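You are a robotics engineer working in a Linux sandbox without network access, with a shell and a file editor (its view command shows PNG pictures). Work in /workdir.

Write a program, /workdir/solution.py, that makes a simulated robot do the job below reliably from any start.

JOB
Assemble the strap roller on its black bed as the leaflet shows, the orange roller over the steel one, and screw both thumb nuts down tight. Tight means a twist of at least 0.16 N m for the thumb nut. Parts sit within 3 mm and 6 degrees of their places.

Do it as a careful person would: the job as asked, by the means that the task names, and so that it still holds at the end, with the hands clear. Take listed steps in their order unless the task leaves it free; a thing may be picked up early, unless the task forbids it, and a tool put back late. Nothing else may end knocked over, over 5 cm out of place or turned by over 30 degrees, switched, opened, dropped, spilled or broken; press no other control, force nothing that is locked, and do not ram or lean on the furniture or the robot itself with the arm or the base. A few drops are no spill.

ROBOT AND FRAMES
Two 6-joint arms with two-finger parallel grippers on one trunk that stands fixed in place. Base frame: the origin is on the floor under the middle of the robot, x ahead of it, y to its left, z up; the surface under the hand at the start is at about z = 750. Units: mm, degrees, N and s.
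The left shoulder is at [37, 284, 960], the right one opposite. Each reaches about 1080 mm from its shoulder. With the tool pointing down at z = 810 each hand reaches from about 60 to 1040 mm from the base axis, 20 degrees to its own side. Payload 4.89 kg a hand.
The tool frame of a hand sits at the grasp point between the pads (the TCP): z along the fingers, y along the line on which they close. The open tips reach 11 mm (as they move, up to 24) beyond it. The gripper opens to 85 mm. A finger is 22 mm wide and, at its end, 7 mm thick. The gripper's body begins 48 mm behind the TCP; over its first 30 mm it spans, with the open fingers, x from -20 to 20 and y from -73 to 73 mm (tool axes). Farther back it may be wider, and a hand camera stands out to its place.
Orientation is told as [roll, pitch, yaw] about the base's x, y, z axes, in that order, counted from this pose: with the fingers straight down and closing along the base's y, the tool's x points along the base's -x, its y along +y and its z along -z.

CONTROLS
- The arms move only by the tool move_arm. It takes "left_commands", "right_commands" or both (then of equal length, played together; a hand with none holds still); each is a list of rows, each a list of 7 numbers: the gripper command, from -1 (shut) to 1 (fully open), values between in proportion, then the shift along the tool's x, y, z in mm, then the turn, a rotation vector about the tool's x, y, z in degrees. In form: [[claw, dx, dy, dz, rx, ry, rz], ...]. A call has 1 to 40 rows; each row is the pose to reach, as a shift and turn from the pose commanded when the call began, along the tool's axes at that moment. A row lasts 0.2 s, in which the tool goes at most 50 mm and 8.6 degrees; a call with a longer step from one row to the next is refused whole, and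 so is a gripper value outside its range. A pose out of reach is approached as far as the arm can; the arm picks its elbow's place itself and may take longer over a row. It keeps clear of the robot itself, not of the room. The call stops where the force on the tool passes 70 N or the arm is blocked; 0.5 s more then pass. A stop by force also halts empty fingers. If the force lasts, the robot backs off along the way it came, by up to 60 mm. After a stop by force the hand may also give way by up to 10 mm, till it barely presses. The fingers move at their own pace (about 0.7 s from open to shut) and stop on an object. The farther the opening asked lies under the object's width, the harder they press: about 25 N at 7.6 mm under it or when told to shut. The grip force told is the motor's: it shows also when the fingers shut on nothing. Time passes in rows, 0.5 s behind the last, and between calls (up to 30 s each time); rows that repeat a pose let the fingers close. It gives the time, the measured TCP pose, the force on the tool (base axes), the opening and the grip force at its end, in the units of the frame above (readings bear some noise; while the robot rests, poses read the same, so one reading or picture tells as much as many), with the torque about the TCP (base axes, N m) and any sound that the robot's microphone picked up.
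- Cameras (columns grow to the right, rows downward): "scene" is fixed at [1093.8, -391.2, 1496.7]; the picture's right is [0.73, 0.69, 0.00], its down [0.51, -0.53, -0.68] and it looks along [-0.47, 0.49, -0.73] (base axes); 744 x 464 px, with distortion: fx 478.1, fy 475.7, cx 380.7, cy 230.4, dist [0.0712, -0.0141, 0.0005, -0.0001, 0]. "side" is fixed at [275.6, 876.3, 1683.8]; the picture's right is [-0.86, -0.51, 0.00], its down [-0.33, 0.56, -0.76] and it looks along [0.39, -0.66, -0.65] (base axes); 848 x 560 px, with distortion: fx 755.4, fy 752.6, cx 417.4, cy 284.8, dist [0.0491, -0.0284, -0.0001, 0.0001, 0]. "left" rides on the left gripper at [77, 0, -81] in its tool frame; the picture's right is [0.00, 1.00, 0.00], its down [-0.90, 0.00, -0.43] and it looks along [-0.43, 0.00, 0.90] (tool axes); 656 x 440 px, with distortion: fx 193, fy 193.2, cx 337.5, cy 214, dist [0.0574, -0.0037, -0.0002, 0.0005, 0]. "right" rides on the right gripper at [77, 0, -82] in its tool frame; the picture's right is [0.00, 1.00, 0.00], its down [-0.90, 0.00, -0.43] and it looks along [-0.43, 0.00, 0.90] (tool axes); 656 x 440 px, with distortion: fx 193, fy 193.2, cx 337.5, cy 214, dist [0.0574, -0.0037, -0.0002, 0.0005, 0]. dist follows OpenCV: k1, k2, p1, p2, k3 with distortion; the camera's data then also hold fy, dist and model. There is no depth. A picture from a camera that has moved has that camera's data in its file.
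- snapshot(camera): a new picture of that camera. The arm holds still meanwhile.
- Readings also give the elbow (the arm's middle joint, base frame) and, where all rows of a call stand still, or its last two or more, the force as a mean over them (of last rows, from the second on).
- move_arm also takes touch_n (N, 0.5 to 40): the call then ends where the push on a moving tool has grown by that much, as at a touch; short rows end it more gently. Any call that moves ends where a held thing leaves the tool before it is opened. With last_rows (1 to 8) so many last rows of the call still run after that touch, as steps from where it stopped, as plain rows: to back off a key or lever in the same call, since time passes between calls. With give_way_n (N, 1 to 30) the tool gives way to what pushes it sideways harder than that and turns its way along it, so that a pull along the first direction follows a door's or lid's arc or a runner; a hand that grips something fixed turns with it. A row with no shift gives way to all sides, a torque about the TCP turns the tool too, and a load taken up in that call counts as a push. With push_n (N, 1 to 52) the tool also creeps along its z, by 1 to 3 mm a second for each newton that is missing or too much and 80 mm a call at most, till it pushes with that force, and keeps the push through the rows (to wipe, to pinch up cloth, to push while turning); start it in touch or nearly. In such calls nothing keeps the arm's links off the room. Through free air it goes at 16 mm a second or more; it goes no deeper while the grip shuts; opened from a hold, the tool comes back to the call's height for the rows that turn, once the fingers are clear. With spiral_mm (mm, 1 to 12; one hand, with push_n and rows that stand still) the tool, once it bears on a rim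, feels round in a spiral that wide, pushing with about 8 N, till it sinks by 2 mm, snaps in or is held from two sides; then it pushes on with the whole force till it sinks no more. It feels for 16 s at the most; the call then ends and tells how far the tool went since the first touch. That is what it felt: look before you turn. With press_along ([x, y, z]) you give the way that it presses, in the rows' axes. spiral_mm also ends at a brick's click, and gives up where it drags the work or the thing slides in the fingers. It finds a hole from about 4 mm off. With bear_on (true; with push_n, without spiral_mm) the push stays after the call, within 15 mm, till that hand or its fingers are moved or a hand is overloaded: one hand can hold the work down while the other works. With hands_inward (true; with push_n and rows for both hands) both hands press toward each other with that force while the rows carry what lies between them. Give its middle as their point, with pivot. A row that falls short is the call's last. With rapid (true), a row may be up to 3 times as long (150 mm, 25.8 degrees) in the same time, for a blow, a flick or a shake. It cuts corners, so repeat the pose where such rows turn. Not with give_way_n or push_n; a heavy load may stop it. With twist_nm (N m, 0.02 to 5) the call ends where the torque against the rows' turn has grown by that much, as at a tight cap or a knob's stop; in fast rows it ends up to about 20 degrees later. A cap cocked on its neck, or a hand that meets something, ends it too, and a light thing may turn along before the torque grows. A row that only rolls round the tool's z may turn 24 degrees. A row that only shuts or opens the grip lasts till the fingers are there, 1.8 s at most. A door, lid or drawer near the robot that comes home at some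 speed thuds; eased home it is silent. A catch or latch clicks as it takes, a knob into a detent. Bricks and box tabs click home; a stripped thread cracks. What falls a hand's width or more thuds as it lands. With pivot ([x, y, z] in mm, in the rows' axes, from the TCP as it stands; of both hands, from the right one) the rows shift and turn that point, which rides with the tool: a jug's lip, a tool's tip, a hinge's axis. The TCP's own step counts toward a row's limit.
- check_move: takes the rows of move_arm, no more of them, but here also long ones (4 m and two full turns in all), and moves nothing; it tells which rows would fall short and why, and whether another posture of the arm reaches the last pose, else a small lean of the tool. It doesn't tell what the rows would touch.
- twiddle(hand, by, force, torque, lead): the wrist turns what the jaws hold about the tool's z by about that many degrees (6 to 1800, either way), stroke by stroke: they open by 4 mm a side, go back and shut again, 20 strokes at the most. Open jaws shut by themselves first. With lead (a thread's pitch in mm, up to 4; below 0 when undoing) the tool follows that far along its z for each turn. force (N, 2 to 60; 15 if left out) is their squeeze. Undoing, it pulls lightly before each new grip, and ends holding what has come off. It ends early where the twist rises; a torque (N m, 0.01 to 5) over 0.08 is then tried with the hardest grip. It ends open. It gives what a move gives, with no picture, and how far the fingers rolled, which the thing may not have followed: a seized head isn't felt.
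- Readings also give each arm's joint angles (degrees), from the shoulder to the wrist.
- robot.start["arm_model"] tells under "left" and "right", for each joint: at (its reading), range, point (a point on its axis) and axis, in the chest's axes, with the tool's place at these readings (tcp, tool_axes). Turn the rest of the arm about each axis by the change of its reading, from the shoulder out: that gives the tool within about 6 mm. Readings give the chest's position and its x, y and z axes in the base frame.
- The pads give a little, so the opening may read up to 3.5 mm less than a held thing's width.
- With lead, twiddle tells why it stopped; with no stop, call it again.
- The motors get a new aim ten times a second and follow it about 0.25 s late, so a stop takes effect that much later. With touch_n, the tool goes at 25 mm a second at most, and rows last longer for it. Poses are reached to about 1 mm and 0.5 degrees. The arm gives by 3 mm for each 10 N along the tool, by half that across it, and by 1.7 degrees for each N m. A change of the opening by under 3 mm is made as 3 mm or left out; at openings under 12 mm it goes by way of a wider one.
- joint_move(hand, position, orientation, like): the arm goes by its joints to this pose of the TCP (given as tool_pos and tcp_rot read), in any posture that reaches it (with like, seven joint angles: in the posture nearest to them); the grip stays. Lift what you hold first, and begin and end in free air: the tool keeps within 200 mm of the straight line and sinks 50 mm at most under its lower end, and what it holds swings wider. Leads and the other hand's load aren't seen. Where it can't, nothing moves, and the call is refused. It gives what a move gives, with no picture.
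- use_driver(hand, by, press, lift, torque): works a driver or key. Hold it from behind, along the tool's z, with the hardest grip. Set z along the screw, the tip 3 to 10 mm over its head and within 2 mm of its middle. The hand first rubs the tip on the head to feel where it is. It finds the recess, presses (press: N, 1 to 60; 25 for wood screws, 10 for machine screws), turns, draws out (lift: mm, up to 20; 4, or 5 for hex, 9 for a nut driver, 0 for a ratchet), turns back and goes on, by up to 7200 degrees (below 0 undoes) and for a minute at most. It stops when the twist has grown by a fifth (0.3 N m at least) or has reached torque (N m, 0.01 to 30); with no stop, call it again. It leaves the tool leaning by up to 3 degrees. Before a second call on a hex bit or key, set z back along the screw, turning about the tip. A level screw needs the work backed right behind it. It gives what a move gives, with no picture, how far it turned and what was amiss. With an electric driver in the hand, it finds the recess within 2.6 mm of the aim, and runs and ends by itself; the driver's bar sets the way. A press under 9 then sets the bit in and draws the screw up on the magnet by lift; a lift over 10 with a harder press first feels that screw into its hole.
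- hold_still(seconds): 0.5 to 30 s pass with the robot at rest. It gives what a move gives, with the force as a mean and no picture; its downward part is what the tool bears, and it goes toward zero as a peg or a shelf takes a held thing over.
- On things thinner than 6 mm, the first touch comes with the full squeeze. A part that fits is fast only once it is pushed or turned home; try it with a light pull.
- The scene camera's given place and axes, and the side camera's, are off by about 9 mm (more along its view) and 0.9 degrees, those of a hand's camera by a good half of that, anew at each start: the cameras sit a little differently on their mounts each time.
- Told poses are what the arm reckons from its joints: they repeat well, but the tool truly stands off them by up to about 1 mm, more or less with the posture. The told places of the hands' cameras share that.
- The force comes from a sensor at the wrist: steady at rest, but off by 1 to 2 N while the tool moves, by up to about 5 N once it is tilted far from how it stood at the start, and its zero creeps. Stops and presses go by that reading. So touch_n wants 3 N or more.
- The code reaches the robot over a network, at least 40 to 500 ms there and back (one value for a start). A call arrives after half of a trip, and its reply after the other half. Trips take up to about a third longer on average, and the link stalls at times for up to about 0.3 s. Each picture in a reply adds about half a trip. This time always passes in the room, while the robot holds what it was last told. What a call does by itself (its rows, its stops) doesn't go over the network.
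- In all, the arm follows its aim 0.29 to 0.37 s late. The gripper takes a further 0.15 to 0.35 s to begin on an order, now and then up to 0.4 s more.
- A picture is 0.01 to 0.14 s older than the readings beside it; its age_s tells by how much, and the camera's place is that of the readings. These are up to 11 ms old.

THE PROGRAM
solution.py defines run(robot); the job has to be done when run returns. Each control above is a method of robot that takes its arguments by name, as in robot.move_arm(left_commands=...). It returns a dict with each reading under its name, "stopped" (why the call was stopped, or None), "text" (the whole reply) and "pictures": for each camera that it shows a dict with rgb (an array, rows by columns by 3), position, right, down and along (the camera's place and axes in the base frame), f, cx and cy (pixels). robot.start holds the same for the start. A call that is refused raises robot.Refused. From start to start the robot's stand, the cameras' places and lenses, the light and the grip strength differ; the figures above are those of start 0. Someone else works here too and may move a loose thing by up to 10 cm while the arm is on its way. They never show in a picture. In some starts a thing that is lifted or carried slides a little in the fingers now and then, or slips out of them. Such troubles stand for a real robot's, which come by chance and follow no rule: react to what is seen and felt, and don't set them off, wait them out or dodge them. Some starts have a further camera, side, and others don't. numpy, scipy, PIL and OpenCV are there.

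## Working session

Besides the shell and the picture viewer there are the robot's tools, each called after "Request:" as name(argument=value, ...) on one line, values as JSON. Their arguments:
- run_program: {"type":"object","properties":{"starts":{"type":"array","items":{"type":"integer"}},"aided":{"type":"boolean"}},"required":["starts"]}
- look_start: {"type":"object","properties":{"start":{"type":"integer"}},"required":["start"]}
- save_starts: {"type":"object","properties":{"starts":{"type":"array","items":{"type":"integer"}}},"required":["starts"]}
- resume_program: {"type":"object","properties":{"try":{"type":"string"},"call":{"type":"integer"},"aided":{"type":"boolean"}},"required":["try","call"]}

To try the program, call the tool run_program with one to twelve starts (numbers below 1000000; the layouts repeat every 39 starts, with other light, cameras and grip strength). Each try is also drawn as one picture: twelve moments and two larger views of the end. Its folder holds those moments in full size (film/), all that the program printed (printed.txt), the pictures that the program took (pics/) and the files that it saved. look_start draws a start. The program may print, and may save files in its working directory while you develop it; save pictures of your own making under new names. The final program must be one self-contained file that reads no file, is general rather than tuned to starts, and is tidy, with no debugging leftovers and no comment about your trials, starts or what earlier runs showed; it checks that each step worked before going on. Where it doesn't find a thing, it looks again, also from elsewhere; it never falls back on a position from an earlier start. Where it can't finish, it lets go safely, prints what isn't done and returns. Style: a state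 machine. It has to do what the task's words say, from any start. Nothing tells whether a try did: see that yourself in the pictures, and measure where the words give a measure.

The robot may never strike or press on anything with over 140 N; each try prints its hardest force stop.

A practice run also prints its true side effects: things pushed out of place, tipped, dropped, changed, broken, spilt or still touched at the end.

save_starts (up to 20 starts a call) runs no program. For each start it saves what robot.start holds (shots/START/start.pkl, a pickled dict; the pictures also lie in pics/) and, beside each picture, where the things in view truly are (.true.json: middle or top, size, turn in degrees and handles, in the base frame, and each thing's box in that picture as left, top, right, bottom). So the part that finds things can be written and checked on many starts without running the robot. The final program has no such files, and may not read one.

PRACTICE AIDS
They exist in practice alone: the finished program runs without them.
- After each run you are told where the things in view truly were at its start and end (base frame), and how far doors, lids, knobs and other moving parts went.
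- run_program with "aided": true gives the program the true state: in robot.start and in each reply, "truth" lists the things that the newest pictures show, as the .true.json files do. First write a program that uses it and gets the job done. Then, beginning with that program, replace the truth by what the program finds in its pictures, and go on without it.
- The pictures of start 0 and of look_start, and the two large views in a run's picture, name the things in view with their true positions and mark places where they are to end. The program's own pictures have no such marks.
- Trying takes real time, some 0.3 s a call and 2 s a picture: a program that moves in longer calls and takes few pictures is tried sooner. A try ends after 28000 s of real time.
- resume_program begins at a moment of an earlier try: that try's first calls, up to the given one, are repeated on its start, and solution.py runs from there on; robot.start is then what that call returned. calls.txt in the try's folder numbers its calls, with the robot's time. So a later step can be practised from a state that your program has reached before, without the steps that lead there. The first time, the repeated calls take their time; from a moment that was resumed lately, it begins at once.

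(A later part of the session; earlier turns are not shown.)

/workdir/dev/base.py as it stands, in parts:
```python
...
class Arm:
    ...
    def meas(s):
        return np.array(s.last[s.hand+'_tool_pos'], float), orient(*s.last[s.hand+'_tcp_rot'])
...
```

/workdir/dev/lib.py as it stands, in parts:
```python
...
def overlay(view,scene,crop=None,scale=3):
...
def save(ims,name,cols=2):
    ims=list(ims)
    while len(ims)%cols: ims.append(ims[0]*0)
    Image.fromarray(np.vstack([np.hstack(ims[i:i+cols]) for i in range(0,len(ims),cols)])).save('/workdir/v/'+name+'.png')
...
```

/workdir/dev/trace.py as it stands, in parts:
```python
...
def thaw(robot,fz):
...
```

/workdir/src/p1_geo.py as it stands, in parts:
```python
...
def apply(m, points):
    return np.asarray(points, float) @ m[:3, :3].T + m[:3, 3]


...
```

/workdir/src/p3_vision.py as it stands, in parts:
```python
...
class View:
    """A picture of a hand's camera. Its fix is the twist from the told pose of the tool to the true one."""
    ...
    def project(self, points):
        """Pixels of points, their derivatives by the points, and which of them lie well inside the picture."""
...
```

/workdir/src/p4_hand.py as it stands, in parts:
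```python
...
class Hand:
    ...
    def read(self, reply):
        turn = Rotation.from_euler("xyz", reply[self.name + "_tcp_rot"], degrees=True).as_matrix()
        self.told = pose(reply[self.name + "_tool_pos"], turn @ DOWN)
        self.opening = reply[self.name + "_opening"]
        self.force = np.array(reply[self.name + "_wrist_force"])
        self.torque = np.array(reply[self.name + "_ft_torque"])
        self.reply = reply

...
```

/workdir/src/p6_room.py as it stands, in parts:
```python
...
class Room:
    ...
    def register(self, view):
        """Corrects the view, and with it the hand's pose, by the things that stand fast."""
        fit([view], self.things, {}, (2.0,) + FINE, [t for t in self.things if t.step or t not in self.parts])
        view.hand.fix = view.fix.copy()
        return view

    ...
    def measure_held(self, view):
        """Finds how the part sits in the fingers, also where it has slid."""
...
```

```bash
cd /workdir; cut -c1-230 runs/007_start18/printed.txt | grep -v "^    #.*move.*o=85.1 *$" | head -150
```

```text
== survey [] #0 t=0
    #3 pic 1 left
      best bed of 5 ev=0.75 [762.94  50.33 774.11  -0.09  -0.06   1.01] 
    #5 pic 2 left
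      best bed of 5 ev=0.76 [763.88  51.43 775.27  -0.26  -0.06   0.53] 
    #7 pic 3 left
      best bed of 5 ev=0.68 [762.56  55.15 773.65  -0.18   0.06   0.08] 
    #9 pic 4 left
      best bed of 5 ev=0.70 [759.57  53.65 774.2   -0.08   0.08  -0.25] 
    #11 pic 5 left
      best bed of 5 ev=0.68 [760.59  53.89 774.79  -0.     0.11   0.46] 
    #14 pic 6 right
      best bed of 5 ev=0.76 [767.38  54.34 769.57  -0.16   0.02  -0.04] 
    #16 pic 7 right
      best bed of 5 ev=0.75 [761.5   55.95 774.32  -0.12  -0.05  -0.47] 
    #18 pic 8 right
      best bed of 5 ev=0.73 [759.5   54.3  776.04  -0.02   0.15  -0.08] 
    #20 pic 9 right
      best bed of 5 ev=0.73 [760.4   55.08 775.24   0.11   0.25   0.11] 
  CAL 2.0s bed [760.58  54.4  774.85  -0.03   0.16  -0.05] board [760.74  54.82 774.22  -0.04   0.04  -0.03] [array([ 0.32, -1.96, -1.56,  0.02,  0.48,  0.41]), array([-2.79, -1.99, -8.49, -0.32,  0.66,  0.02])]
    #23 pic 10 left
      fix [ 0.01  0.61  0.09 -0.13 -0.02 -0.  ]
    #25 pic 11 left
      fix [ 0.68  0.11  0.11 -0.02  0.13  0.  ]
    #28 pic 12 right
      fix [-0.12 -0.52  0.17  0.02 -0.06  0.02]
    #30 pic 13 right
      fix [-0.75 -0.23 -0.2  -0.01 -0.2   0.01]
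    #32 pic 14 right
      fix [ 0.08  0.23 -0.53  0.01  0.02 -0.  ]
      best cheek of 6 ev=0.73 [805.86 -77.64 811.24  -0.02   0.07 -90.17] 
      best cheek of 6 ev=0.70 [806.27 204.34 811.3   -0.08   0.07  -0.3 ] 
      best rubber of 6 ev=0.70 [ 758.01 -180.63  792.47   -0.11    0.04   -0.6 ] 
      best pad of 6 ev=0.64 [724.07 204.75 788.12  -0.06   0.03  -5.75] 
      best pad of 6 ev=0.65 [723.83 -72.55 788.33  -0.05   0.02   0.44] 
      best nut of 6 ev=0.68 [ 817.86 -275.68  782.7    -0.03    0.02   22.6 ] 
      best nut of 6 ev=0.68 [ 817.74 -335.73  782.65   -0.04    0.03   15.72] 
      best guide of 6 ev=0.73 [ 730.51 -325.2   798.17   -0.11   -0.02   89.93] 
      best steel of 6 ev=0.69 [ 817.84 -180.7   792.55   -0.      0.04   -0.23] 
      best bridge of 6 ev=0.70 [ 705.89 -190.43  788.28    0.07   -0.06    0.  ] 
  CAL 15.2s bed [760.47  54.53 774.78  -0.03   0.18   0.05] board [760.46  54.7  774.32  -0.03   0.02  -0.  ] [array([ 0.68, -1.95, -1.78,  0.04,  0.43,  0.37]), array([-2.73, -2.4 , -8.64, -0.38,  0.64, -0.02])]
      cheek [805.72 -77.49 811.33   0.01   0.02 -90.  ]
      cheek [805.71 204.36 811.4   -0.12   0.02  -0.14]
      steel [ 818.09 -180.76  792.51   -0.      0.04   -0.28]
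      rubber [ 757.95 -180.5   792.5    -0.28    0.04   -0.43]
      pad [723.84 204.68 788.08  -0.08   0.01  -2.87]
      pad [723.63 -72.44 788.26  -0.05  -0.     0.1 ]
      bridge [ 705.67 -190.43  788.22    0.1    -0.12   -0.  ]
      nut [ 817.87 -275.79  782.71    0.      0.01   19.67]
      nut [ 817.81 -335.99  782.7    -0.05    0.02   16.49]
      guide [ 730.49 -325.42  798.09   -0.17    0.     89.99]
== choose [] #32 t=58.4
  PLAN left cheek left w42.0 cost 0.9 lean 0 0 seat=True target [772.62 108.57 835.71  -0.03   0.18   0.05] 0.5s
== approach [left cheek] #32 t=58.4
    #34 t=81.0 move l n=16  p=[804.9, 200.8, 894.7] r=[0.2, -0.1, -90.0] F=[-0.2, 0.0, 0.6] T=[-0.01, -0.04, 0.01] o=58.4 
    #35 pic 15 left
      fix [-0.18  0.25 -0.8  -0.09  0.16 -0.11]
      best cheek of 1 ev=0.66 [805.48 204.47 811.46  -0.09   0.05  -0.31] d=[-0.23  0.1   0.06  0.03  0.03 -0.17]
== grasp [left cheek] #35 t=81.0
    #36 t=82.2 move l n=1  p=[805.6, 200.6, 895.5] r=[0.3, -0.1, -90.0] F=[-0.4, -0.2, 0.5] T=[0.03, -0.06, 0.0] o=58.4 
    #37 t=85.7 move l n=14 {'touch_n': 5.0} p=[806.2, 200.3, 840.6] r=[0.2, -0.1, -90.0] F=[-0.1, -0.7, 0.4] T=[0.08, -0.02, 0.01] o=58.4 
    #38 t=87.4 move l n=2  p=[806.2, 200.3, 840.6] r=[0.3, -0.1, -90.0] F=[0.4, -0.7, 0.3] T=[0.08, 0.01, 0.02] o=41.9 
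    #39 t=89.0 move l n=4  p=[805.8, 200.3, 865.8] r=[0.3, -0.2, -90.0] F=[0.3, -1.1, -2.7] T=[0.14, 0.04, -0.02] o=41.9 
== carry [left cheek] #39 t=89.0
    #40 t=93.1 move l n=17  p=[773.5, 104.7, 1002.6] r=[0.0, -0.1, -90.0] F=[0.0, 0.3, -3.0] T=[-0.06, 0.01, 0.0] o=41.9 
== align [left cheek] #40 t=93.1
    #41 pic 16 left
      fix [-0.08  0.88 -0.96 -0.09  0.07  0.06]
      best cheek of 1 ev=0.72 [   5.35   -0.95   28.86 -126.91 -126.81    0.09] d=[ 1.33 -0.95  0.53  0.19  0.36 -0.24]
      best cheek of 3 ev=0.72 [   5.36   -0.95   28.84 -126.91 -126.81    0.08] d=[ 1.35 -0.95  0.51  0.2   0.36 -0.24]
    #42 t=94.6 move l n=2  p=[773.9, 102.4, 990.5] r=[0.5, -0.2, -90.0] F=[-0.1, -0.4, -2.4] T=[0.04, -0.02, 0.01] o=41.9 
      settled err [ 0.34 -0.2  -0.08  0.2  -0.23  0.06]
== lower [left cheek] #42 t=94.6
    #43 t=96.6 move l n=8 {'touch_n': 5.0} p=[774.0, 102.5, 984.5] r=[0.4, -0.2, -90.0] F=[-0.4, -0.6, -0.9] T=[0.08, -0.02, 0.02] o=41.9 stopped in row 7 (left hand): the force on the tool changed by as much as was asked; the com
      height 118.94 off [  0.51   0.   118.94   0.2   -0.13   0.06]
== feel [left cheek] #43 t=96.6
    #44 t=107.0 move l n=2 {'push_n': 10.0, 'spiral_mm': 2.5, 'press_along': [0.01, -0.01, 1.0]} p=[772.6, 103.8, 904.3] r=[-0.5, -0.4, -89.9] F=[-0.4, -0.5, -2.5] T=[0.05, -0.06, 0.01] o=41.9 
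      TEXT left joints allow a turn about the tool's z of: [100.0, -250.0] | the left tool went since the first touch: [-1.2, 1.5, -80.2]
      height 38.74 off [-1.36  1.2  38.74  0.    0.77  0.15]
== lower [left cheek] #44 t=107.0
    #45 t=108.7 move l n=5 {'touch_n': 5.0} p=[772.6, 104.0, 880.9] r=[-0.5, -0.4, -89.9] F=[-0.3, -0.4, -1.9] T=[0.04, -0.04, 0.01] o=41.9 
    #46 t=111.4 move l n=13 {'touch_n': 5.0} p=[772.7, 104.0, 870.3] r=[-0.5, -0.4, -89.9] F=[-0.1, -0.7, -1.8] T=[0.08, -0.01, 0.01] o=41.9 stopped in row 11 (left hand): the force on the tool changed by as much as was asked; the
      height 4.74 off [-1.26  1.4   4.74  0.    0.77  0.15]
== feel [left cheek] #46 t=111.4
    #47 t=116.0 move l n=2 {'push_n': 10.0, 'spiral_mm': 2.5, 'press_along': [0.01, 0.01, 1.0]} p=[771.3, 104.2, 870.3] r=[0.0, -0.3, -89.4] F=[0.0, -0.6, -0.7] T=[0.1, -0.06, -0.03] o=41.9 stopped in row 2 (left hand): it sank an
      TEXT left joints allow a turn about the tool's z of: [100.0, -250.0] | the left tool went since the first touch: [-1.5, 0.4, 0.0] | stopped in row 2 (left hand): it sank and bears again, or is held from two sides; the comman
      height 4.74 off [-2.45  1.64  4.74  0.1   0.27  0.66]
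== lower [left cheek] #47 t=116.0
    #48 t=117.4 move l n=6 {'touch_n': 5.0} p=[771.4, 104.2, 870.3] r=[0.0, -0.3, -89.4] F=[-0.6, -0.7, -2.2] T=[0.09, -0.07, 0.0] o=41.9 stopped in row 4 (left hand): the force on the tool changed by as much as was asked; the com
      height 4.74 off [-2.35  1.64  4.74  0.1   0.27  0.66]
== feel [left cheek] #48 t=117.4
    #49 t=122.2 move l n=2 {'push_n': 10.0, 'spiral_mm': 2.5, 'press_along': [0.01, 0.0, 1.0]} p=[771.3, 104.5, 870.3] r=[0.0, -0.2, -89.2] F=[1.2, -0.2, -2.1] T=[-0.02, 0.02, -0.01] o=41.9 stopped in row 2 (left hand): it sank an
      TEXT left joints allow a turn about the tool's z of: [100.0, -250.0] | the left tool went since the first touch: [-0.5, 0.3, 0.0] | stopped in row 2 (left hand): it sank and bears again, or is held from two sides; the comman
      height 4.74 off [-2.47  1.99  4.74  0.2   0.27  0.86]
== lower [left cheek] #49 t=122.2
    #50 t=123.5 move l n=6 {'touch_n': 5.0} p=[771.4, 104.6, 870.3] r=[0.0, -0.2, -89.2] F=[0.1, -0.5, -1.8] T=[0.05, 0.01, 0.0] o=41.9 stopped in row 4 (left hand): the force on the tool changed by as much as was asked; the comma
      height 4.74 off [-2.37  2.09  4.74  0.2   0.27  0.86]
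== feel [left cheek] #50 t=123.5
    #51 t=127.8 move l n=2 {'push_n': 10.0, 'spiral_mm': 2.5, 'press_along': [0.01, 0.0, 1.0]} p=[771.3, 104.7, 870.3] r=[0.4, -0.1, -89.0] F=[-0.1, -0.5, -2.3] T=[0.04, -0.1, -0.01] o=41.9 stopped in row 2 (left hand): it sank an
      TEXT left joints allow a turn about the tool's z of: [100.0, -250.0] | the left tool went since the first touch: [-0.6, 0.1, 0.0] | stopped in row 2 (left hand): it sank and bears again, or is held from two sides; the comman
      height 4.75 off [-2.29  2.24  4.75  0.31 -0.13  1.06]
== lower [left cheek] #51 t=127.8
    #52 t=129.1 move l n=6 {'touch_n': 5.0} p=[771.3, 104.8, 870.4] r=[0.3, -0.1, -89.0] F=[-1.0, -0.7, -2.7] T=[0.09, -0.14, 0.0] o=41.9 stopped in row 4 (left hand): the force on the tool changed by as much as was asked; the com
      height 4.85 off [-2.34  2.34  4.85  0.3  -0.03  1.06]
== feel [left cheek] #52 t=129.1
    #53 t=133.4 move l n=2 {'push_n': 10.0, 'spiral_mm': 2.5, 'press_along': [0.0, -0.0, 1.0]} p=[771.1, 104.8, 870.4] r=[0.4, 0.1, -89.1] F=[0.1, -0.9, -1.9] T=[0.09, -0.06, -0.02] o=41.9 stopped in row 2 (left hand): it sank and
      TEXT left joints allow a turn about the tool's z of: [100.0, -250.0] | the left tool went since the first touch: [-0.7, 0.0, -0.1] | stopped in row 2 (left hand): it sank and bears again, or is held from two sides; the comma
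      height 4.87 off [-2.48  2.44  4.87  0.51 -0.13  0.96]
== lower [left cheek] #53 t=133.4
    #54 t=134.8 move l n=6 {'touch_n': 5.0} p=[771.2, 104.8, 870.4] r=[0.5, 0.1, -89.1] F=[0.1, -0.6, -2.4] T=[0.07, 0.01, 0.0] o=41.9 stopped in row 4 (left hand): the force on the tool changed by as much as was asked; the comman
      height 4.87 off [-2.33  2.44  4.87  0.51 -0.23  0.96]
== feel [left cheek] #54 t=134.8
    #55 t=139.5 move l n=2 {'push_n': 10.0, 'spiral_mm': 2.5, 'press_along': [-0.0, -0.01, 1.0]} p=[770.8, 104.8, 870.4] r=[0.5, 0.1, -89.2] F=[0.6, -1.6, -1.8] T=[0.19, -0.05, -0.01] o=41.9 stopped in row 2 (left hand): it sank a
      TEXT left joints allow a turn about the tool's z of: [100.0, -250.0] | the left tool went since the first touch: [-0.7, -0.1, 0.0] | stopped in row 2 (left hand): it sank and bears again, or is held from two sides; the comma
      height 4.87 off [-2.72  2.45  4.87  0.51 -0.23  0.86]
== lower [left cheek] #55 t=139.5
    #56 t=140.8 move l n=6 {'touch_n': 5.0} p=[770.9, 104.8, 870.4] r=[0.5, 0.1, -89.1] F=[-0.1, -1.0, -2.7] T=[0.1, 0.0, 0.0] o=41.9 stopped in row 3 (left hand): the force on the tool changed by as much as was asked; the command
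      height 4.87 off [-2.63  2.44  4.87  0.51 -0.23  0.96]
== feel [left cheek] #56 t=140.8
    #57 t=158.1 move l n=2 {'push_n': 10.0, 'spiral_mm': 2.5, 'press_along': [-0.0, -0.01, 1.0]} p=[771.2, 105.1, 870.3] r=[1.0, 0.4, -92.0] F=[6.6, 5.0, 6.4] T=[0.06, 0.21, 0.02] o=41.9 
      TEXT left joints allow a turn about the tool's z of: [90.0, -250.0] | the left tool went since the first touch: [-0.1, 0.2, -0.1]
      height 4.79 off [-1.8   2.92  4.79  0.79 -0.75 -1.94]
== lower [left cheek] #57 t=158.1
    #58 t=159.2 move l n=6 {'touch_n': 5.0} p=[771.1, 105.1, 870.3] r=[1.1, 0.4, -92.1] F=[0.2, -0.2, -1.2] T=[0.11, -0.07, 0.0] o=41.9 stopped in row 3 (left hand): the force on the tool changed by as much as was asked; the comma
      height 4.79 off [-1.84  2.92  4.79  0.79 -0.85 -2.04]
== feel [left cheek] #58 t=159.2
    #59 t=176.6 move l n=2 {'push_n': 10.0, 'spiral_mm': 2.5, 'press_along': [-0.01, -0.02, 1.0]} p=[768.1, 106.6, 870.4] r=[1.0, 0.6, -88.9] F=[2.2, 5.0, 2.0] T=[-0.12, 0.13, -0.05] o=41.9 
      TEXT left joints allow a turn about the tool's z of: [100.0, -250.0] | the left tool went since the first touch: [-3.3, 1.5, 0.0]
      height 4.91 off [-5.2   4.5   4.91  1.01 -0.72  1.16]
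== lower [left cheek] #59 t=176.6
    #60 t=177.9 move l n=6 {'touch_n': 5.0} p=[768.0, 106.5, 870.3] r=[1.0, 0.8, -89.5] F=[0.8, 3.2, -1.1] T=[-0.02, -0.04, -0.02] o=41.9 stopped in row 4 (left hand): the force on the tool changed by as much as was asked; the com
      height 4.83 off [-5.24  4.5   4.83  1.21 -0.73  0.56]
== feel [left cheek] #60 t=177.9
    #61 t=183.3 move l n=2 {'push_n': 10.0, 'spiral_mm': 2.5, 'press_along': [-0.01, -0.02, 1.0]} p=[767.9, 107.1, 870.3] r=[1.2, 1.1, -89.5] F=[1.4, -0.3, -2.0] T=[0.07, -0.04, -0.02] o=41.9 stopped in row 2 (left hand): it sank 
      TEXT left joints allow a turn about the tool's z of: [100.0, -250.0] | the left tool went since the first touch: [0.0, 0.7, -0.1] | stopped in row 2 (left hand): it sank and bears again, or is held from two sides; the comman
      height 4.86 off [-5.24  5.26  4.86  1.51 -0.93  0.55]
== lower [left cheek] #61 t=183.3
    #62 t=184.7 move l n=6 {'touch_n': 5.0} p=[767.9, 107.0, 870.3] r=[1.2, 1.1, -89.5] F=[-0.4, 0.0, -2.1] T=[0.0, -0.04, 0.0] o=41.9 stopped in row 4 (left hand): the force on the tool changed by as much as was asked; the comman
      height 4.86 off [-5.24  5.16  4.86  1.51 -0.93  0.55]
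== feel [left cheek] #62 t=184.7
    #63 t=189.9 move l n=2 {'push_n': 10.0, 'spiral_mm': 2.5, 'press_along': [-0.02, -0.02, 1.0]} p=[767.8, 106.7, 870.3] r=[1.3, 1.2, -89.5] F=[0.3, -0.4, -1.4] T=[0.02, -0.08, 0.0] o=41.9 stopped in row 2 (left hand): it sank an
      TEXT left joints allow a turn about the tool's z of: [100.0, -250.0] | the left tool went since the first touch: [-0.3, -0.4, 0.0] | stopped in row 2 (left hand): it sank and bears again, or is held from two sides; the comma
      height 4.87 off [-5.29  4.91  4.87  1.61 -1.02  0.55]
== lower [left cheek] #63 t=189.9
    #64 t=191.2 move l n=6 {'touch_n': 5.0} p=[767.8, 106.7, 870.3] r=[1.3, 1.2, -89.5] F=[-0.6, -0.5, -1.7] T=[0.06, -0.08, 0.01] o=41.9 stopped in row 4 (left hand): the force on the tool changed by as much as was asked; the com
      height 4.87 off [-5.29  4.91  4.87  1.61 -1.02  0.55]
== feel [left cheek] #64 t=191.2
    #65 t=207.0 move l n=2 {'push_n': 10.0, 'spiral_mm': 2.5, 'press_along': [-0.02, -0.02, 1.0]} p=[767.1, 106.5, 866.1] r=[-0.5, 2.7, -88.1] F=[-1.6, -0.3, -0.5] T=[0.12, -0.02, -0.02] o=41.9 stopped in row 2 (left hand): it san
      TEXT left joints allow a turn about the tool's z of: [100.0, -240.0] | the left tool went since the first touch: [-0.8, -0.1, -3.9] | stopped in row 2 (left hand): it sank and bears again, or is held from two sides; the comm
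      height 0.85 off [-7.07  5.41  0.85  3.09  0.82  1.97]
```

View /workdir/runs/007_start18/film.png

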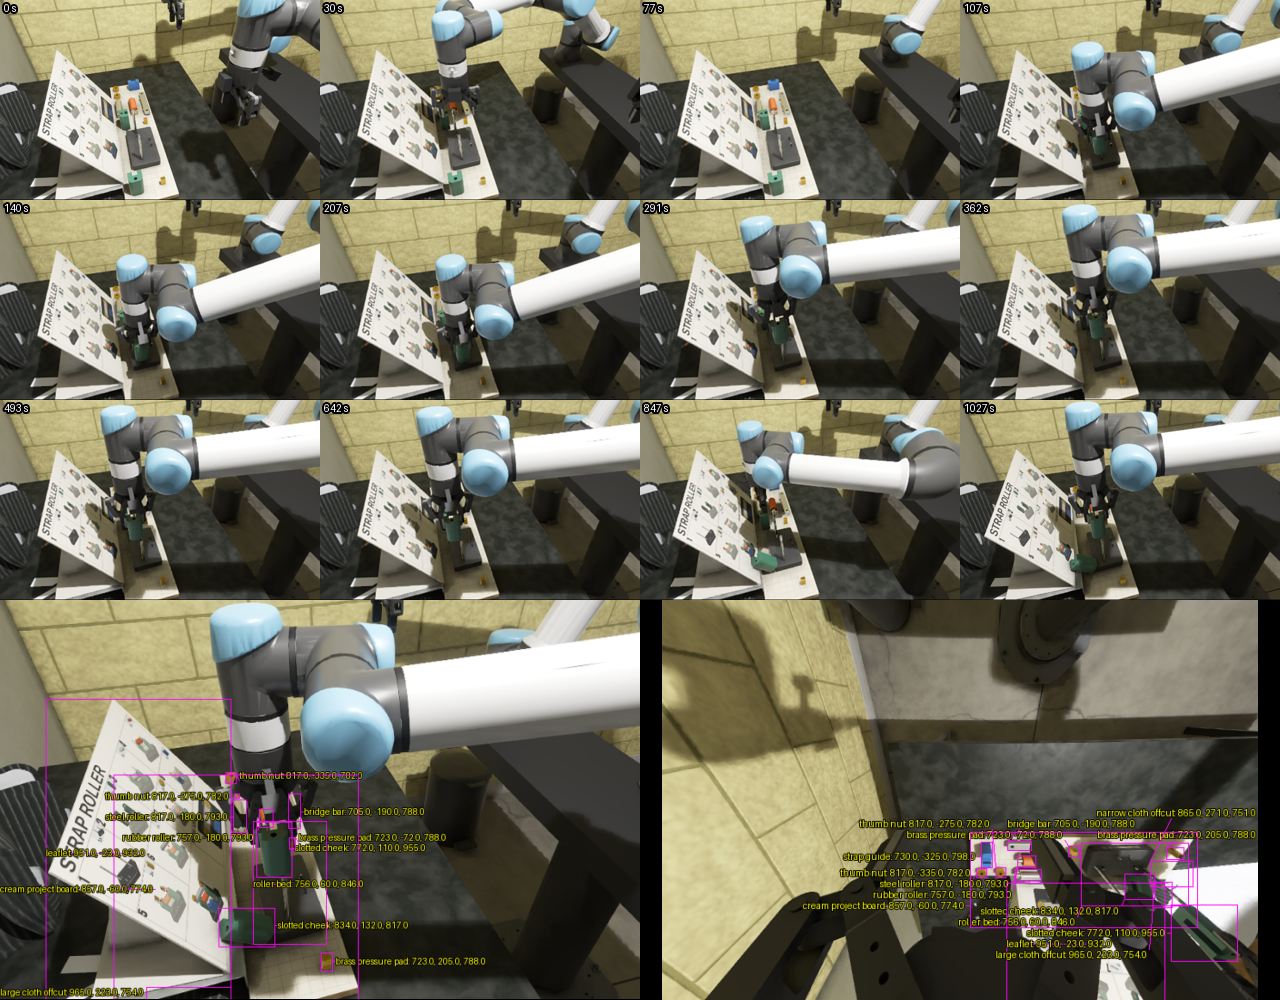

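```bash
cd /workdir; cut -c1-190 runs/007_start18/printed.txt | sed -n '151,$p' | grep -v -e TEXT -e "^    #.*move" | grep -v "^== \(lower\|feel\)" | awk '!/height/ || (++n%4==0)' | head -130
```

```text
      height 4.87 off [-5.29  4.91  4.87  1.61 -1.02  0.55]
== release [left cheek] #66 t=208.4
== check [left cheek] #68 t=211.8
    #69 pic 17 left
      fix [ 0.15  0.43  0.39 -0.04  0.11  0.16]
      best cheek of 1 ev=0.64 [767.07 112.89 839.03  -0.12   0.31   2.34] d=[ 1.62 -1.1   2.47 -3.16 -0.76  0.32]
      CHECK left cheek off [-5.55  4.32  3.32 -0.08  0.13  2.29] seated False
== choose [left cheek] #69 t=211.8
  PLAN left cheek left w42.0 cost 2.1 lean 7 7 seat=True target [772.62 108.57 835.71  -0.03   0.18   0.05] 0.3s
== approach [left cheek] #69 t=211.8
    #71 pic 18 left
      fix [ 0.14  0.41  0.85 -0.06  0.05  0.1 ]
      best cheek of 1 ev=0.65 [767.04 112.55 839.08  -0.13   0.28   2.28] d=[-0.03 -0.34  0.05 -0.01 -0.03 -0.06]
== grasp [left cheek] #71 t=214.1
== carry [left cheek] #75 t=225.1
== align [left cheek] #76 t=226.4
    #77 pic 19 left
      fix [ 0.26  0.38 -1.38  0.03  0.16  0.07]
      best cheek of 1 ev=0.70 [  1.6   -0.64  30.31 123.35 123.47   6.93] d=[ 0.73 -0.64  1.9  -0.53  0.37  0.27]
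      best cheek of 3 ev=0.70 [  1.57  -0.63  30.35 123.34 123.47   6.91] d=[ 0.69 -0.63  1.94 -0.54  0.38  0.27]
      settled err [-0.19  0.67 -0.17 -0.03 -0.08 -0.11]
      height 118.32 off [ -0.04  -0.04 118.32  -0.03  -0.08  -0.11]
      height 101.6 off [ -5.46  -0.05 101.6    0.48   1.3   -1.13]
      height 91.69 off [-4.07  3.51 91.69  0.82  2.52  2.82]
== release [left cheek] #91 t=303.2
== check [left cheek] #93 t=306.7
    #94 pic 20 left
      fix [ 0.36  0.76 -0.15 -0.01  0.1   0.12]
      best cheek of 1 ev=0.63 [768.61 113.43 837.82  -0.14   0.     4.09] d=[ 0.89  0.07  3.69  0.26 -0.77 -0.33]
      CHECK left cheek off [-4.01  4.86  2.11 -0.1  -0.18  4.04] seated False
== choose [left cheek] #94 t=306.7
  PLAN left cheek left w42.0 cost 1.8 lean 3 3 seat=True target [772.62 108.57 835.71  -0.03   0.18   0.05] 0.3s
== approach [left cheek] #94 t=306.7
    #96 pic 21 left
      fix [ 0.19  0.4  -0.18  0.04  0.02  0.06]
      best cheek of 1 ev=0.68 [768.34 113.32 837.87  -0.16  -0.01   4.96] d=[-0.26 -0.1   0.05 -0.02 -0.01  0.87]
== grasp [left cheek] #96 t=308.4
== carry [left cheek] #100 t=319.4
== align [left cheek] #101 t=320.7
    #102 pic 22 left
      fix [ 0.11  0.95 -1.   -0.08  0.07  0.09]
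      best cheek of 1 ev=0.69 [  3.67  -0.61  30.42 124.94 126.33   2.99] d=[ 0.63 -0.61  1.55 -0.37  0.32  0.73]
      best cheek of 3 ev=0.70 [  3.63  -0.6   30.46 125.   126.25   2.96] d=[ 0.6  -0.6   1.6  -0.39  0.32  0.66]
      settled err [-0.1   0.1  -0.19  0.16  0.25  0.23]
      height 118.34 off [  1.56   1.2  118.34   0.36   0.05  -0.88]
      height 118.21 off [ -0.22   3.49 118.21  -0.04   0.35  -0.66]
      height 118.23 off [  1.67   5.8  118.23   0.16   0.55  -0.65]
      height 118.23 off [  3.41   6.99 118.23   0.16   0.45  -0.46]
      height 118.24 off [  7.35   7.1  118.24   0.36   0.05  -0.78]
      height 118.24 off [  8.9    8.1  118.24   0.36   0.15  -0.87]
      height 118.02 off [  9.8    8.95 118.02   0.06   0.55  -0.95]
      height 118.21 off [ 11.04  10.28 118.21  -0.04   0.55  -0.35]
      height 118.23 off [ 13.02  11.   118.23   0.16   0.55  -1.15]
      height 117.93 off [ 14.98  12.45 117.93   0.06   0.75  -0.84]
      height 68.28 off [26.44 15.09 68.28 -0.24 -0.85 -1.02]
      height 21.96 off [33.32 17.27 21.96  0.87 10.45  1.35]
== release [left cheek] #153 t=726.0
== check [left cheek] #155 t=729.5
    #156 pic 23 left
      fix [1.83 0.14 1.   0.07 0.06 0.19]
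      best cheek of 1 ev=0.21 [807.11 126.63 830.9    3.79  13.42   1.84] d=[-1.46  0.01 -5.23  3.03 -1.47  0.27]
== choose [left cheek] #156 t=729.5
== search [left cheek] #156 t=729.5
    #158 pic 24 left
      fix [ 0.14 -0.08  0.15  0.    0.08  0.05]
    #160 pic 25 left
      fix [-0.18 -0.41 -0.51  0.18 -0.04  0.13]
      best cheek of 4 ev=0.40 [842.17 135.95 811.32  -7.22 179.84   0.04] 
    #162 pic 26 left
      fix [ 0.47  0.02  0.48 -0.02  0.1   0.04]
    #164 pic 27 left
      fix [ 1.   -0.32  0.12  0.08  0.2   0.05]
      best cheek of 5 ev=0.47 [842.15 129.58 795.3  125.78  -3.27 125.8 ] 
== choose [left cheek] #164 t=748.0
  PLAN left cheek left w34.0 cost 28.2 lean 0 0 seat=False target [782.47 194.7  795.25 -90.72 -52.34 -90.73] 0.4s
== approach [left cheek] #164 t=748.0
    #166 pic 28 left
      fix [-0.01  0.02  0.09 -0.08  0.24  0.09]
      best cheek of 1 ev=0.35 [842.87 128.35 795.35 124.66  -5.6  124.67] d=[ 0.72 -1.23  0.05  0.    0.01 -2.16]
== choose [left cheek] #166 t=753.2
== search [left cheek] #166 t=753.2
    #168 pic 29 left
      fix [-0.14 -0.21  0.27  0.02 -0.09  0.02]
    #170 pic 30 left
      fix [-0.92 -0.4  -0.21  0.13 -0.23  0.01]
      best cheek of 3 ev=0.44 [842.52 135.98 811.26  -8.06 179.81   0.04] 
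    #172 pic 31 left
      fix [ 0.52 -0.03  0.22 -0.02  0.09  0.06]
    #174 pic 32 left
      fix [ 0.59  0.19 -0.07 -0.04  0.08  0.05]
      best cheek of 5 ev=0.48 [843.05 129.65 795.35 125.17  -4.54 125.19] 
== choose [left cheek] #174 t=770.9
  PLAN left cheek left w34.0 cost 28.1 lean 0 0 seat=False target [782.47 194.7  795.25 -90.72 -52.34 -90.73] 0.4s
== approach [left cheek] #174 t=770.9
    #176 pic 33 left
      fix [-0.38  0.53  0.08 -0.22  0.09  0.06]
      best cheek of 1 ev=0.34 [842.46 128.38 795.41 124.25  -6.39 124.27] d=[-0.6  -1.27  0.06 -0.01 -0.   -1.75]
== choose [left cheek] #176 t=776.4
== search [left cheek] #176 t=776.4
    #178 pic 34 left
      fix [-0.23 -0.46  0.66  0.08 -0.05  0.05]
    #180 pic 35 left
      fix [-0.85 -0.59 -0.39  0.12 -0.27  0.01]
      best cheek of 3 ev=0.43 [842.45 135.08 811.37  -7.34 179.84   0.06] 
    #182 pic 36 left
      fix [ 0.44  0.09  0.36 -0.02  0.08  0.07]
    #184 pic 37 left
      fix [ 0.81 -0.62 -0.07  0.17  0.09  0.06]
      best cheek of 6 ev=0.48 [843.02 128.6  795.27 124.75  -5.38 124.78] 
== choose [left cheek] #184 t=794.0
  PLAN left cheek left w34.0 cost 28.3 lean 0 0 seat=False target [782.47 194.7  795.25 -90.72 -52.34 -90.73] 0.5s
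== approach [left cheek] #184 t=794.0
    #186 pic 38 left
      fix [-0.79 -0.81  0.89  0.09 -0.17  0.05]
      best cheek of 1 ev=0.34 [843.58 126.52 795.33 123.46  -7.96 123.48] d=[ 0.56 -2.07  0.06 -0.01  0.   -2.45]
== choose [left cheek] #186 t=799.1
== search [left cheek] #186 t=799.1
    #188 pic 39 left
      fix [-0.27 -0.31  0.43  0.04 -0.07  0.05]
    #190 pic 40 left
      fix [-0.84 -0.59 -0.17  0.12 -0.24  0.01]
      best cheek of 4 ev=0.41 [842.27 135.35 811.34  -7.86 179.81   0.08] 
    #192 pic 41 left
      fix [0.5  0.08 0.48 0.   0.1  0.06]
    #194 pic 42 left
      fix [ 0.84  0.53 -0.16 -0.05  0.07  0.04]
      best cheek of 5 ev=0.49 [842.8  129.13 795.23 124.28  -6.33 124.33] 
== choose [left cheek] #194 t=817.7
  PLAN left cheek left w34.0 cost 29.4 lean 0 0 seat=False target [782.47 194.7  795.25 -90.72 -52.34 -90.73] 0.5s
== approach [left cheek] #194 t=817.7
```

```bash
cd /workdir; cat >> dev/lib.py <<'E'
def load_run(run,start=None):
    """job states and pictures of a dev run"""
    d=glob.glob(f'/workdir/runs/{run:03d}_*')[0]
    return d,pickle.load(open(d+'/states.pkl','rb'))
def pic_of(d,n):
    f=sorted(glob.glob(f'{d}/pics/{n:03d}_*.png'))[0]; p=json.load(open(f[:-4]+'.json')); p['rgb']=np.array(Image.open(f).convert('RGB')); return f.split('_')[-1][:-4],p
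E
ls runs/007_start18/pics | head -30; cat runs/007_start18/pics/0*_left.json | head -c 900; python3 -c "
import pickle,numpy as np
P,T,mount,fix=pickle.load(open('/workdir/dev/meas.pkl','rb'))
for k,v in mount.items(): print(k,np.round(v[:3],2),np.round(np.degrees(v[3:]),2))"
```

```text
000_left.json
000_left.png
000_right.json
000_right.png
000_scene.json
000_scene.png
000_side.json
000_side.png
003_left.json
003_left.png
006_left.json
006_left.png
008_left.json
008_left.png
011_left.json
011_left.png
013_left.json
013_left.png
017_right.json
017_right.png
020_right.json
020_right.png
022_right.json
022_right.png
025_right.json
025_right.png
029_left.json
029_left.png
031_left.json
031_left.png
{"position": [446.9, 199.1, 1111.4], "right": [-0.0001, 1.0, 0.0001], "down": [0.9029, 0.0001, 0.4298], "along": [0.4298, 0.0001, -0.9029], "f": 193.0, "cx": 337.5, "cy": 214.0, "fy": 193.2, "dist": [0.0574, -0.0037, -0.0002, 0.0005, 0], "model": "radial", "age_s": 0.035}{"position": [504.8, 78.7, 1103.6], "right": [-0.0024, 1.0, 0.0005], "down": [0.7584, 0.0015, 0.6518], "along": [0.6518, 0.002, -0.7584], "f": 193.0, "cx": 337.5, "cy": 214.0, "fy": 193.2, "dist": [0.0574, -0.0037, -0.0002, 0.0005, 0], "model": "radial", "age_s": 0.05}{"position": [598.6, 50.1, 993.2], "right": [-0.0041, 1.0, -0.0002], "down": [0.6373, 0.0027, 0.7707], "along": [0.7707, 0.0031, -0.6373], "f": 193.0, "cx": 337.5, "cy": 214.0, "fy": 193.2, "dist": [0.0574, -0.0037, -0.0002, 0.0005, 0], "model": "radial", "age_s": 0.028}{"position": [750.5, -23.2, 1047.4], "right": [-0.985, 0.1728, 0.0024], "down": [0.157, left [ 0.53 -3.34 -1.95] [-0.05  0.49  0.37]
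right [-2.55 -3.01 -8.35] [-0.37  0.65  0.01]
```

```bash
cd /workdir; cat >> dev/lib.py <<'E'
exec(open('/workdir/dev/trace.py').read())
class Quiet:
    def __init__(s): s.start=None; s.n=0; s.Refused=Exception
def pics_of(d):
    return [f for f in sorted(glob.glob(d+'/pics/*.png')) if not f.split('/')[-1].startswith('000_')]
def pic(d,k):
    f=pics_of(d)[k-1]; p=json.load(open(f[:-4]+'.json')); p['rgb']=np.array(Image.open(f).convert('RGB')); return f.split('_')[-1][:-4],p
def job_at(run,n,name=None):
    d,F=load_run(run); fz=[z for nm,z in F if z['n']<=n and name in(None,nm)][-1]
    return d,thaw(Quiet(),copy.deepcopy(fz))
def view_at(job,d,k,opening=None):
    nm,p=pic(d,k); h=job.room.hands[nm=='right']
    if opening is not None: h.opening=opening
    v=View(h,p); v.fix=h.fix.copy(); return v
E
cat > dev/t6.py <<'E'
exec(open('/workdir/dev/lib.py').read())
d,job=job_at(7,40,'align'); rm=job.room; v=view_at(job,d,16); rm.register(v); rm.measure_held(v)
crop=(230,130,450,400)
im=cv2.resize(pic(d,16)[1]['rgb'],None,fx=4,fy=4,interpolation=cv2.INTER_CUBIC)[crop[1]*4:crop[3]*4,crop[0]*4:crop[2]*4][::-1,::-1]
save([im,overlay(v,rm.things,crop,4)],'a')
E
python3 dev/t6.py
```

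```text
      fix [-0.08  0.88 -0.96 -0.09  0.07  0.06]
      best cheek of 1 ev=0.72 [   5.35   -0.95   28.86 -126.91 -126.81    0.09] d=[ 1.33 -0.95  0.53  0.19  0.36 -0.24]
      best cheek of 3 ev=0.72 [   5.36   -0.95   28.84 -126.91 -126.81    0.08] d=[ 1.35 -0.95  0.51  0.2   0.36 -0.24]
```

View /workdir/v/a.png

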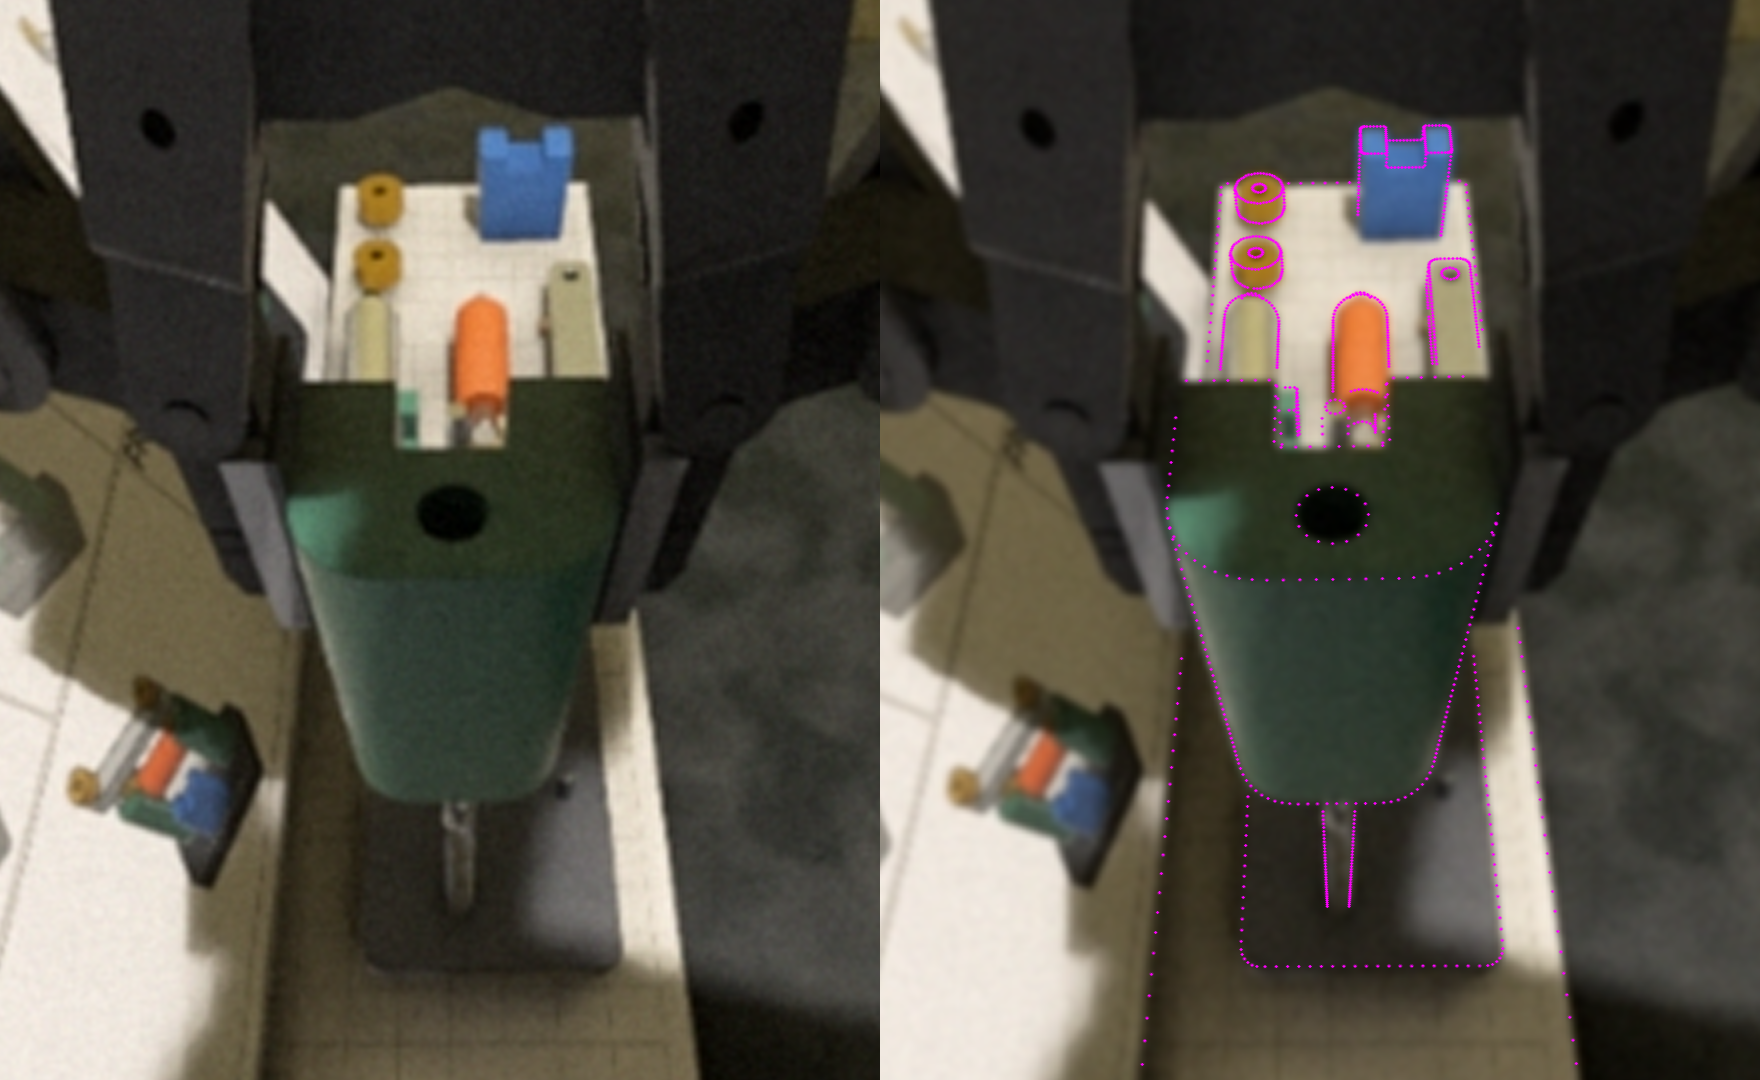

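```bash
cd /workdir; cat > dev/t6.py <<'E'
exec(open('/workdir/dev/lib.py').read())
d,job=job_at(7,32,'choose'); rm=job.room
def zoom(v,rgb,c,r,s,things,extra=None):
    u=v.project(np.array([c]))[0][0]; x,y=int(np.clip(u[0],r,656-r)),int(np.clip(u[1],r,440-r)); crop=(x-r,y-r,x+r,y+r)
    keep=v.image; v.image=(255*(rgb/255.)**.7).astype(np.float32); o=overlay(v,things,crop,s); v.image=keep; return o
ims=[]
for k in (2,3,4,7):
    v=view_at(job,d,k,85); v.fix[:]=0; rm.register(v)
    ims.append(zoom(v,pic(d,k)[1]['rgb'],apply(rm.bed.pose,[0,0,70]),88,5,rm.things))
save(ims,'a')
E
python3 dev/t6.py
```

```text
      fix [-0.44  0.19  0.11  0.01  0.06 -0.03]
      fix [ 0.2   0.44 -0.34  0.03  0.    0.  ]
      fix [ 0.44  0.08 -0.09 -0.03  0.01 -0.02]
      fix [-0.36 -0.63  0.17 -0.04  0.01  0.05]
```

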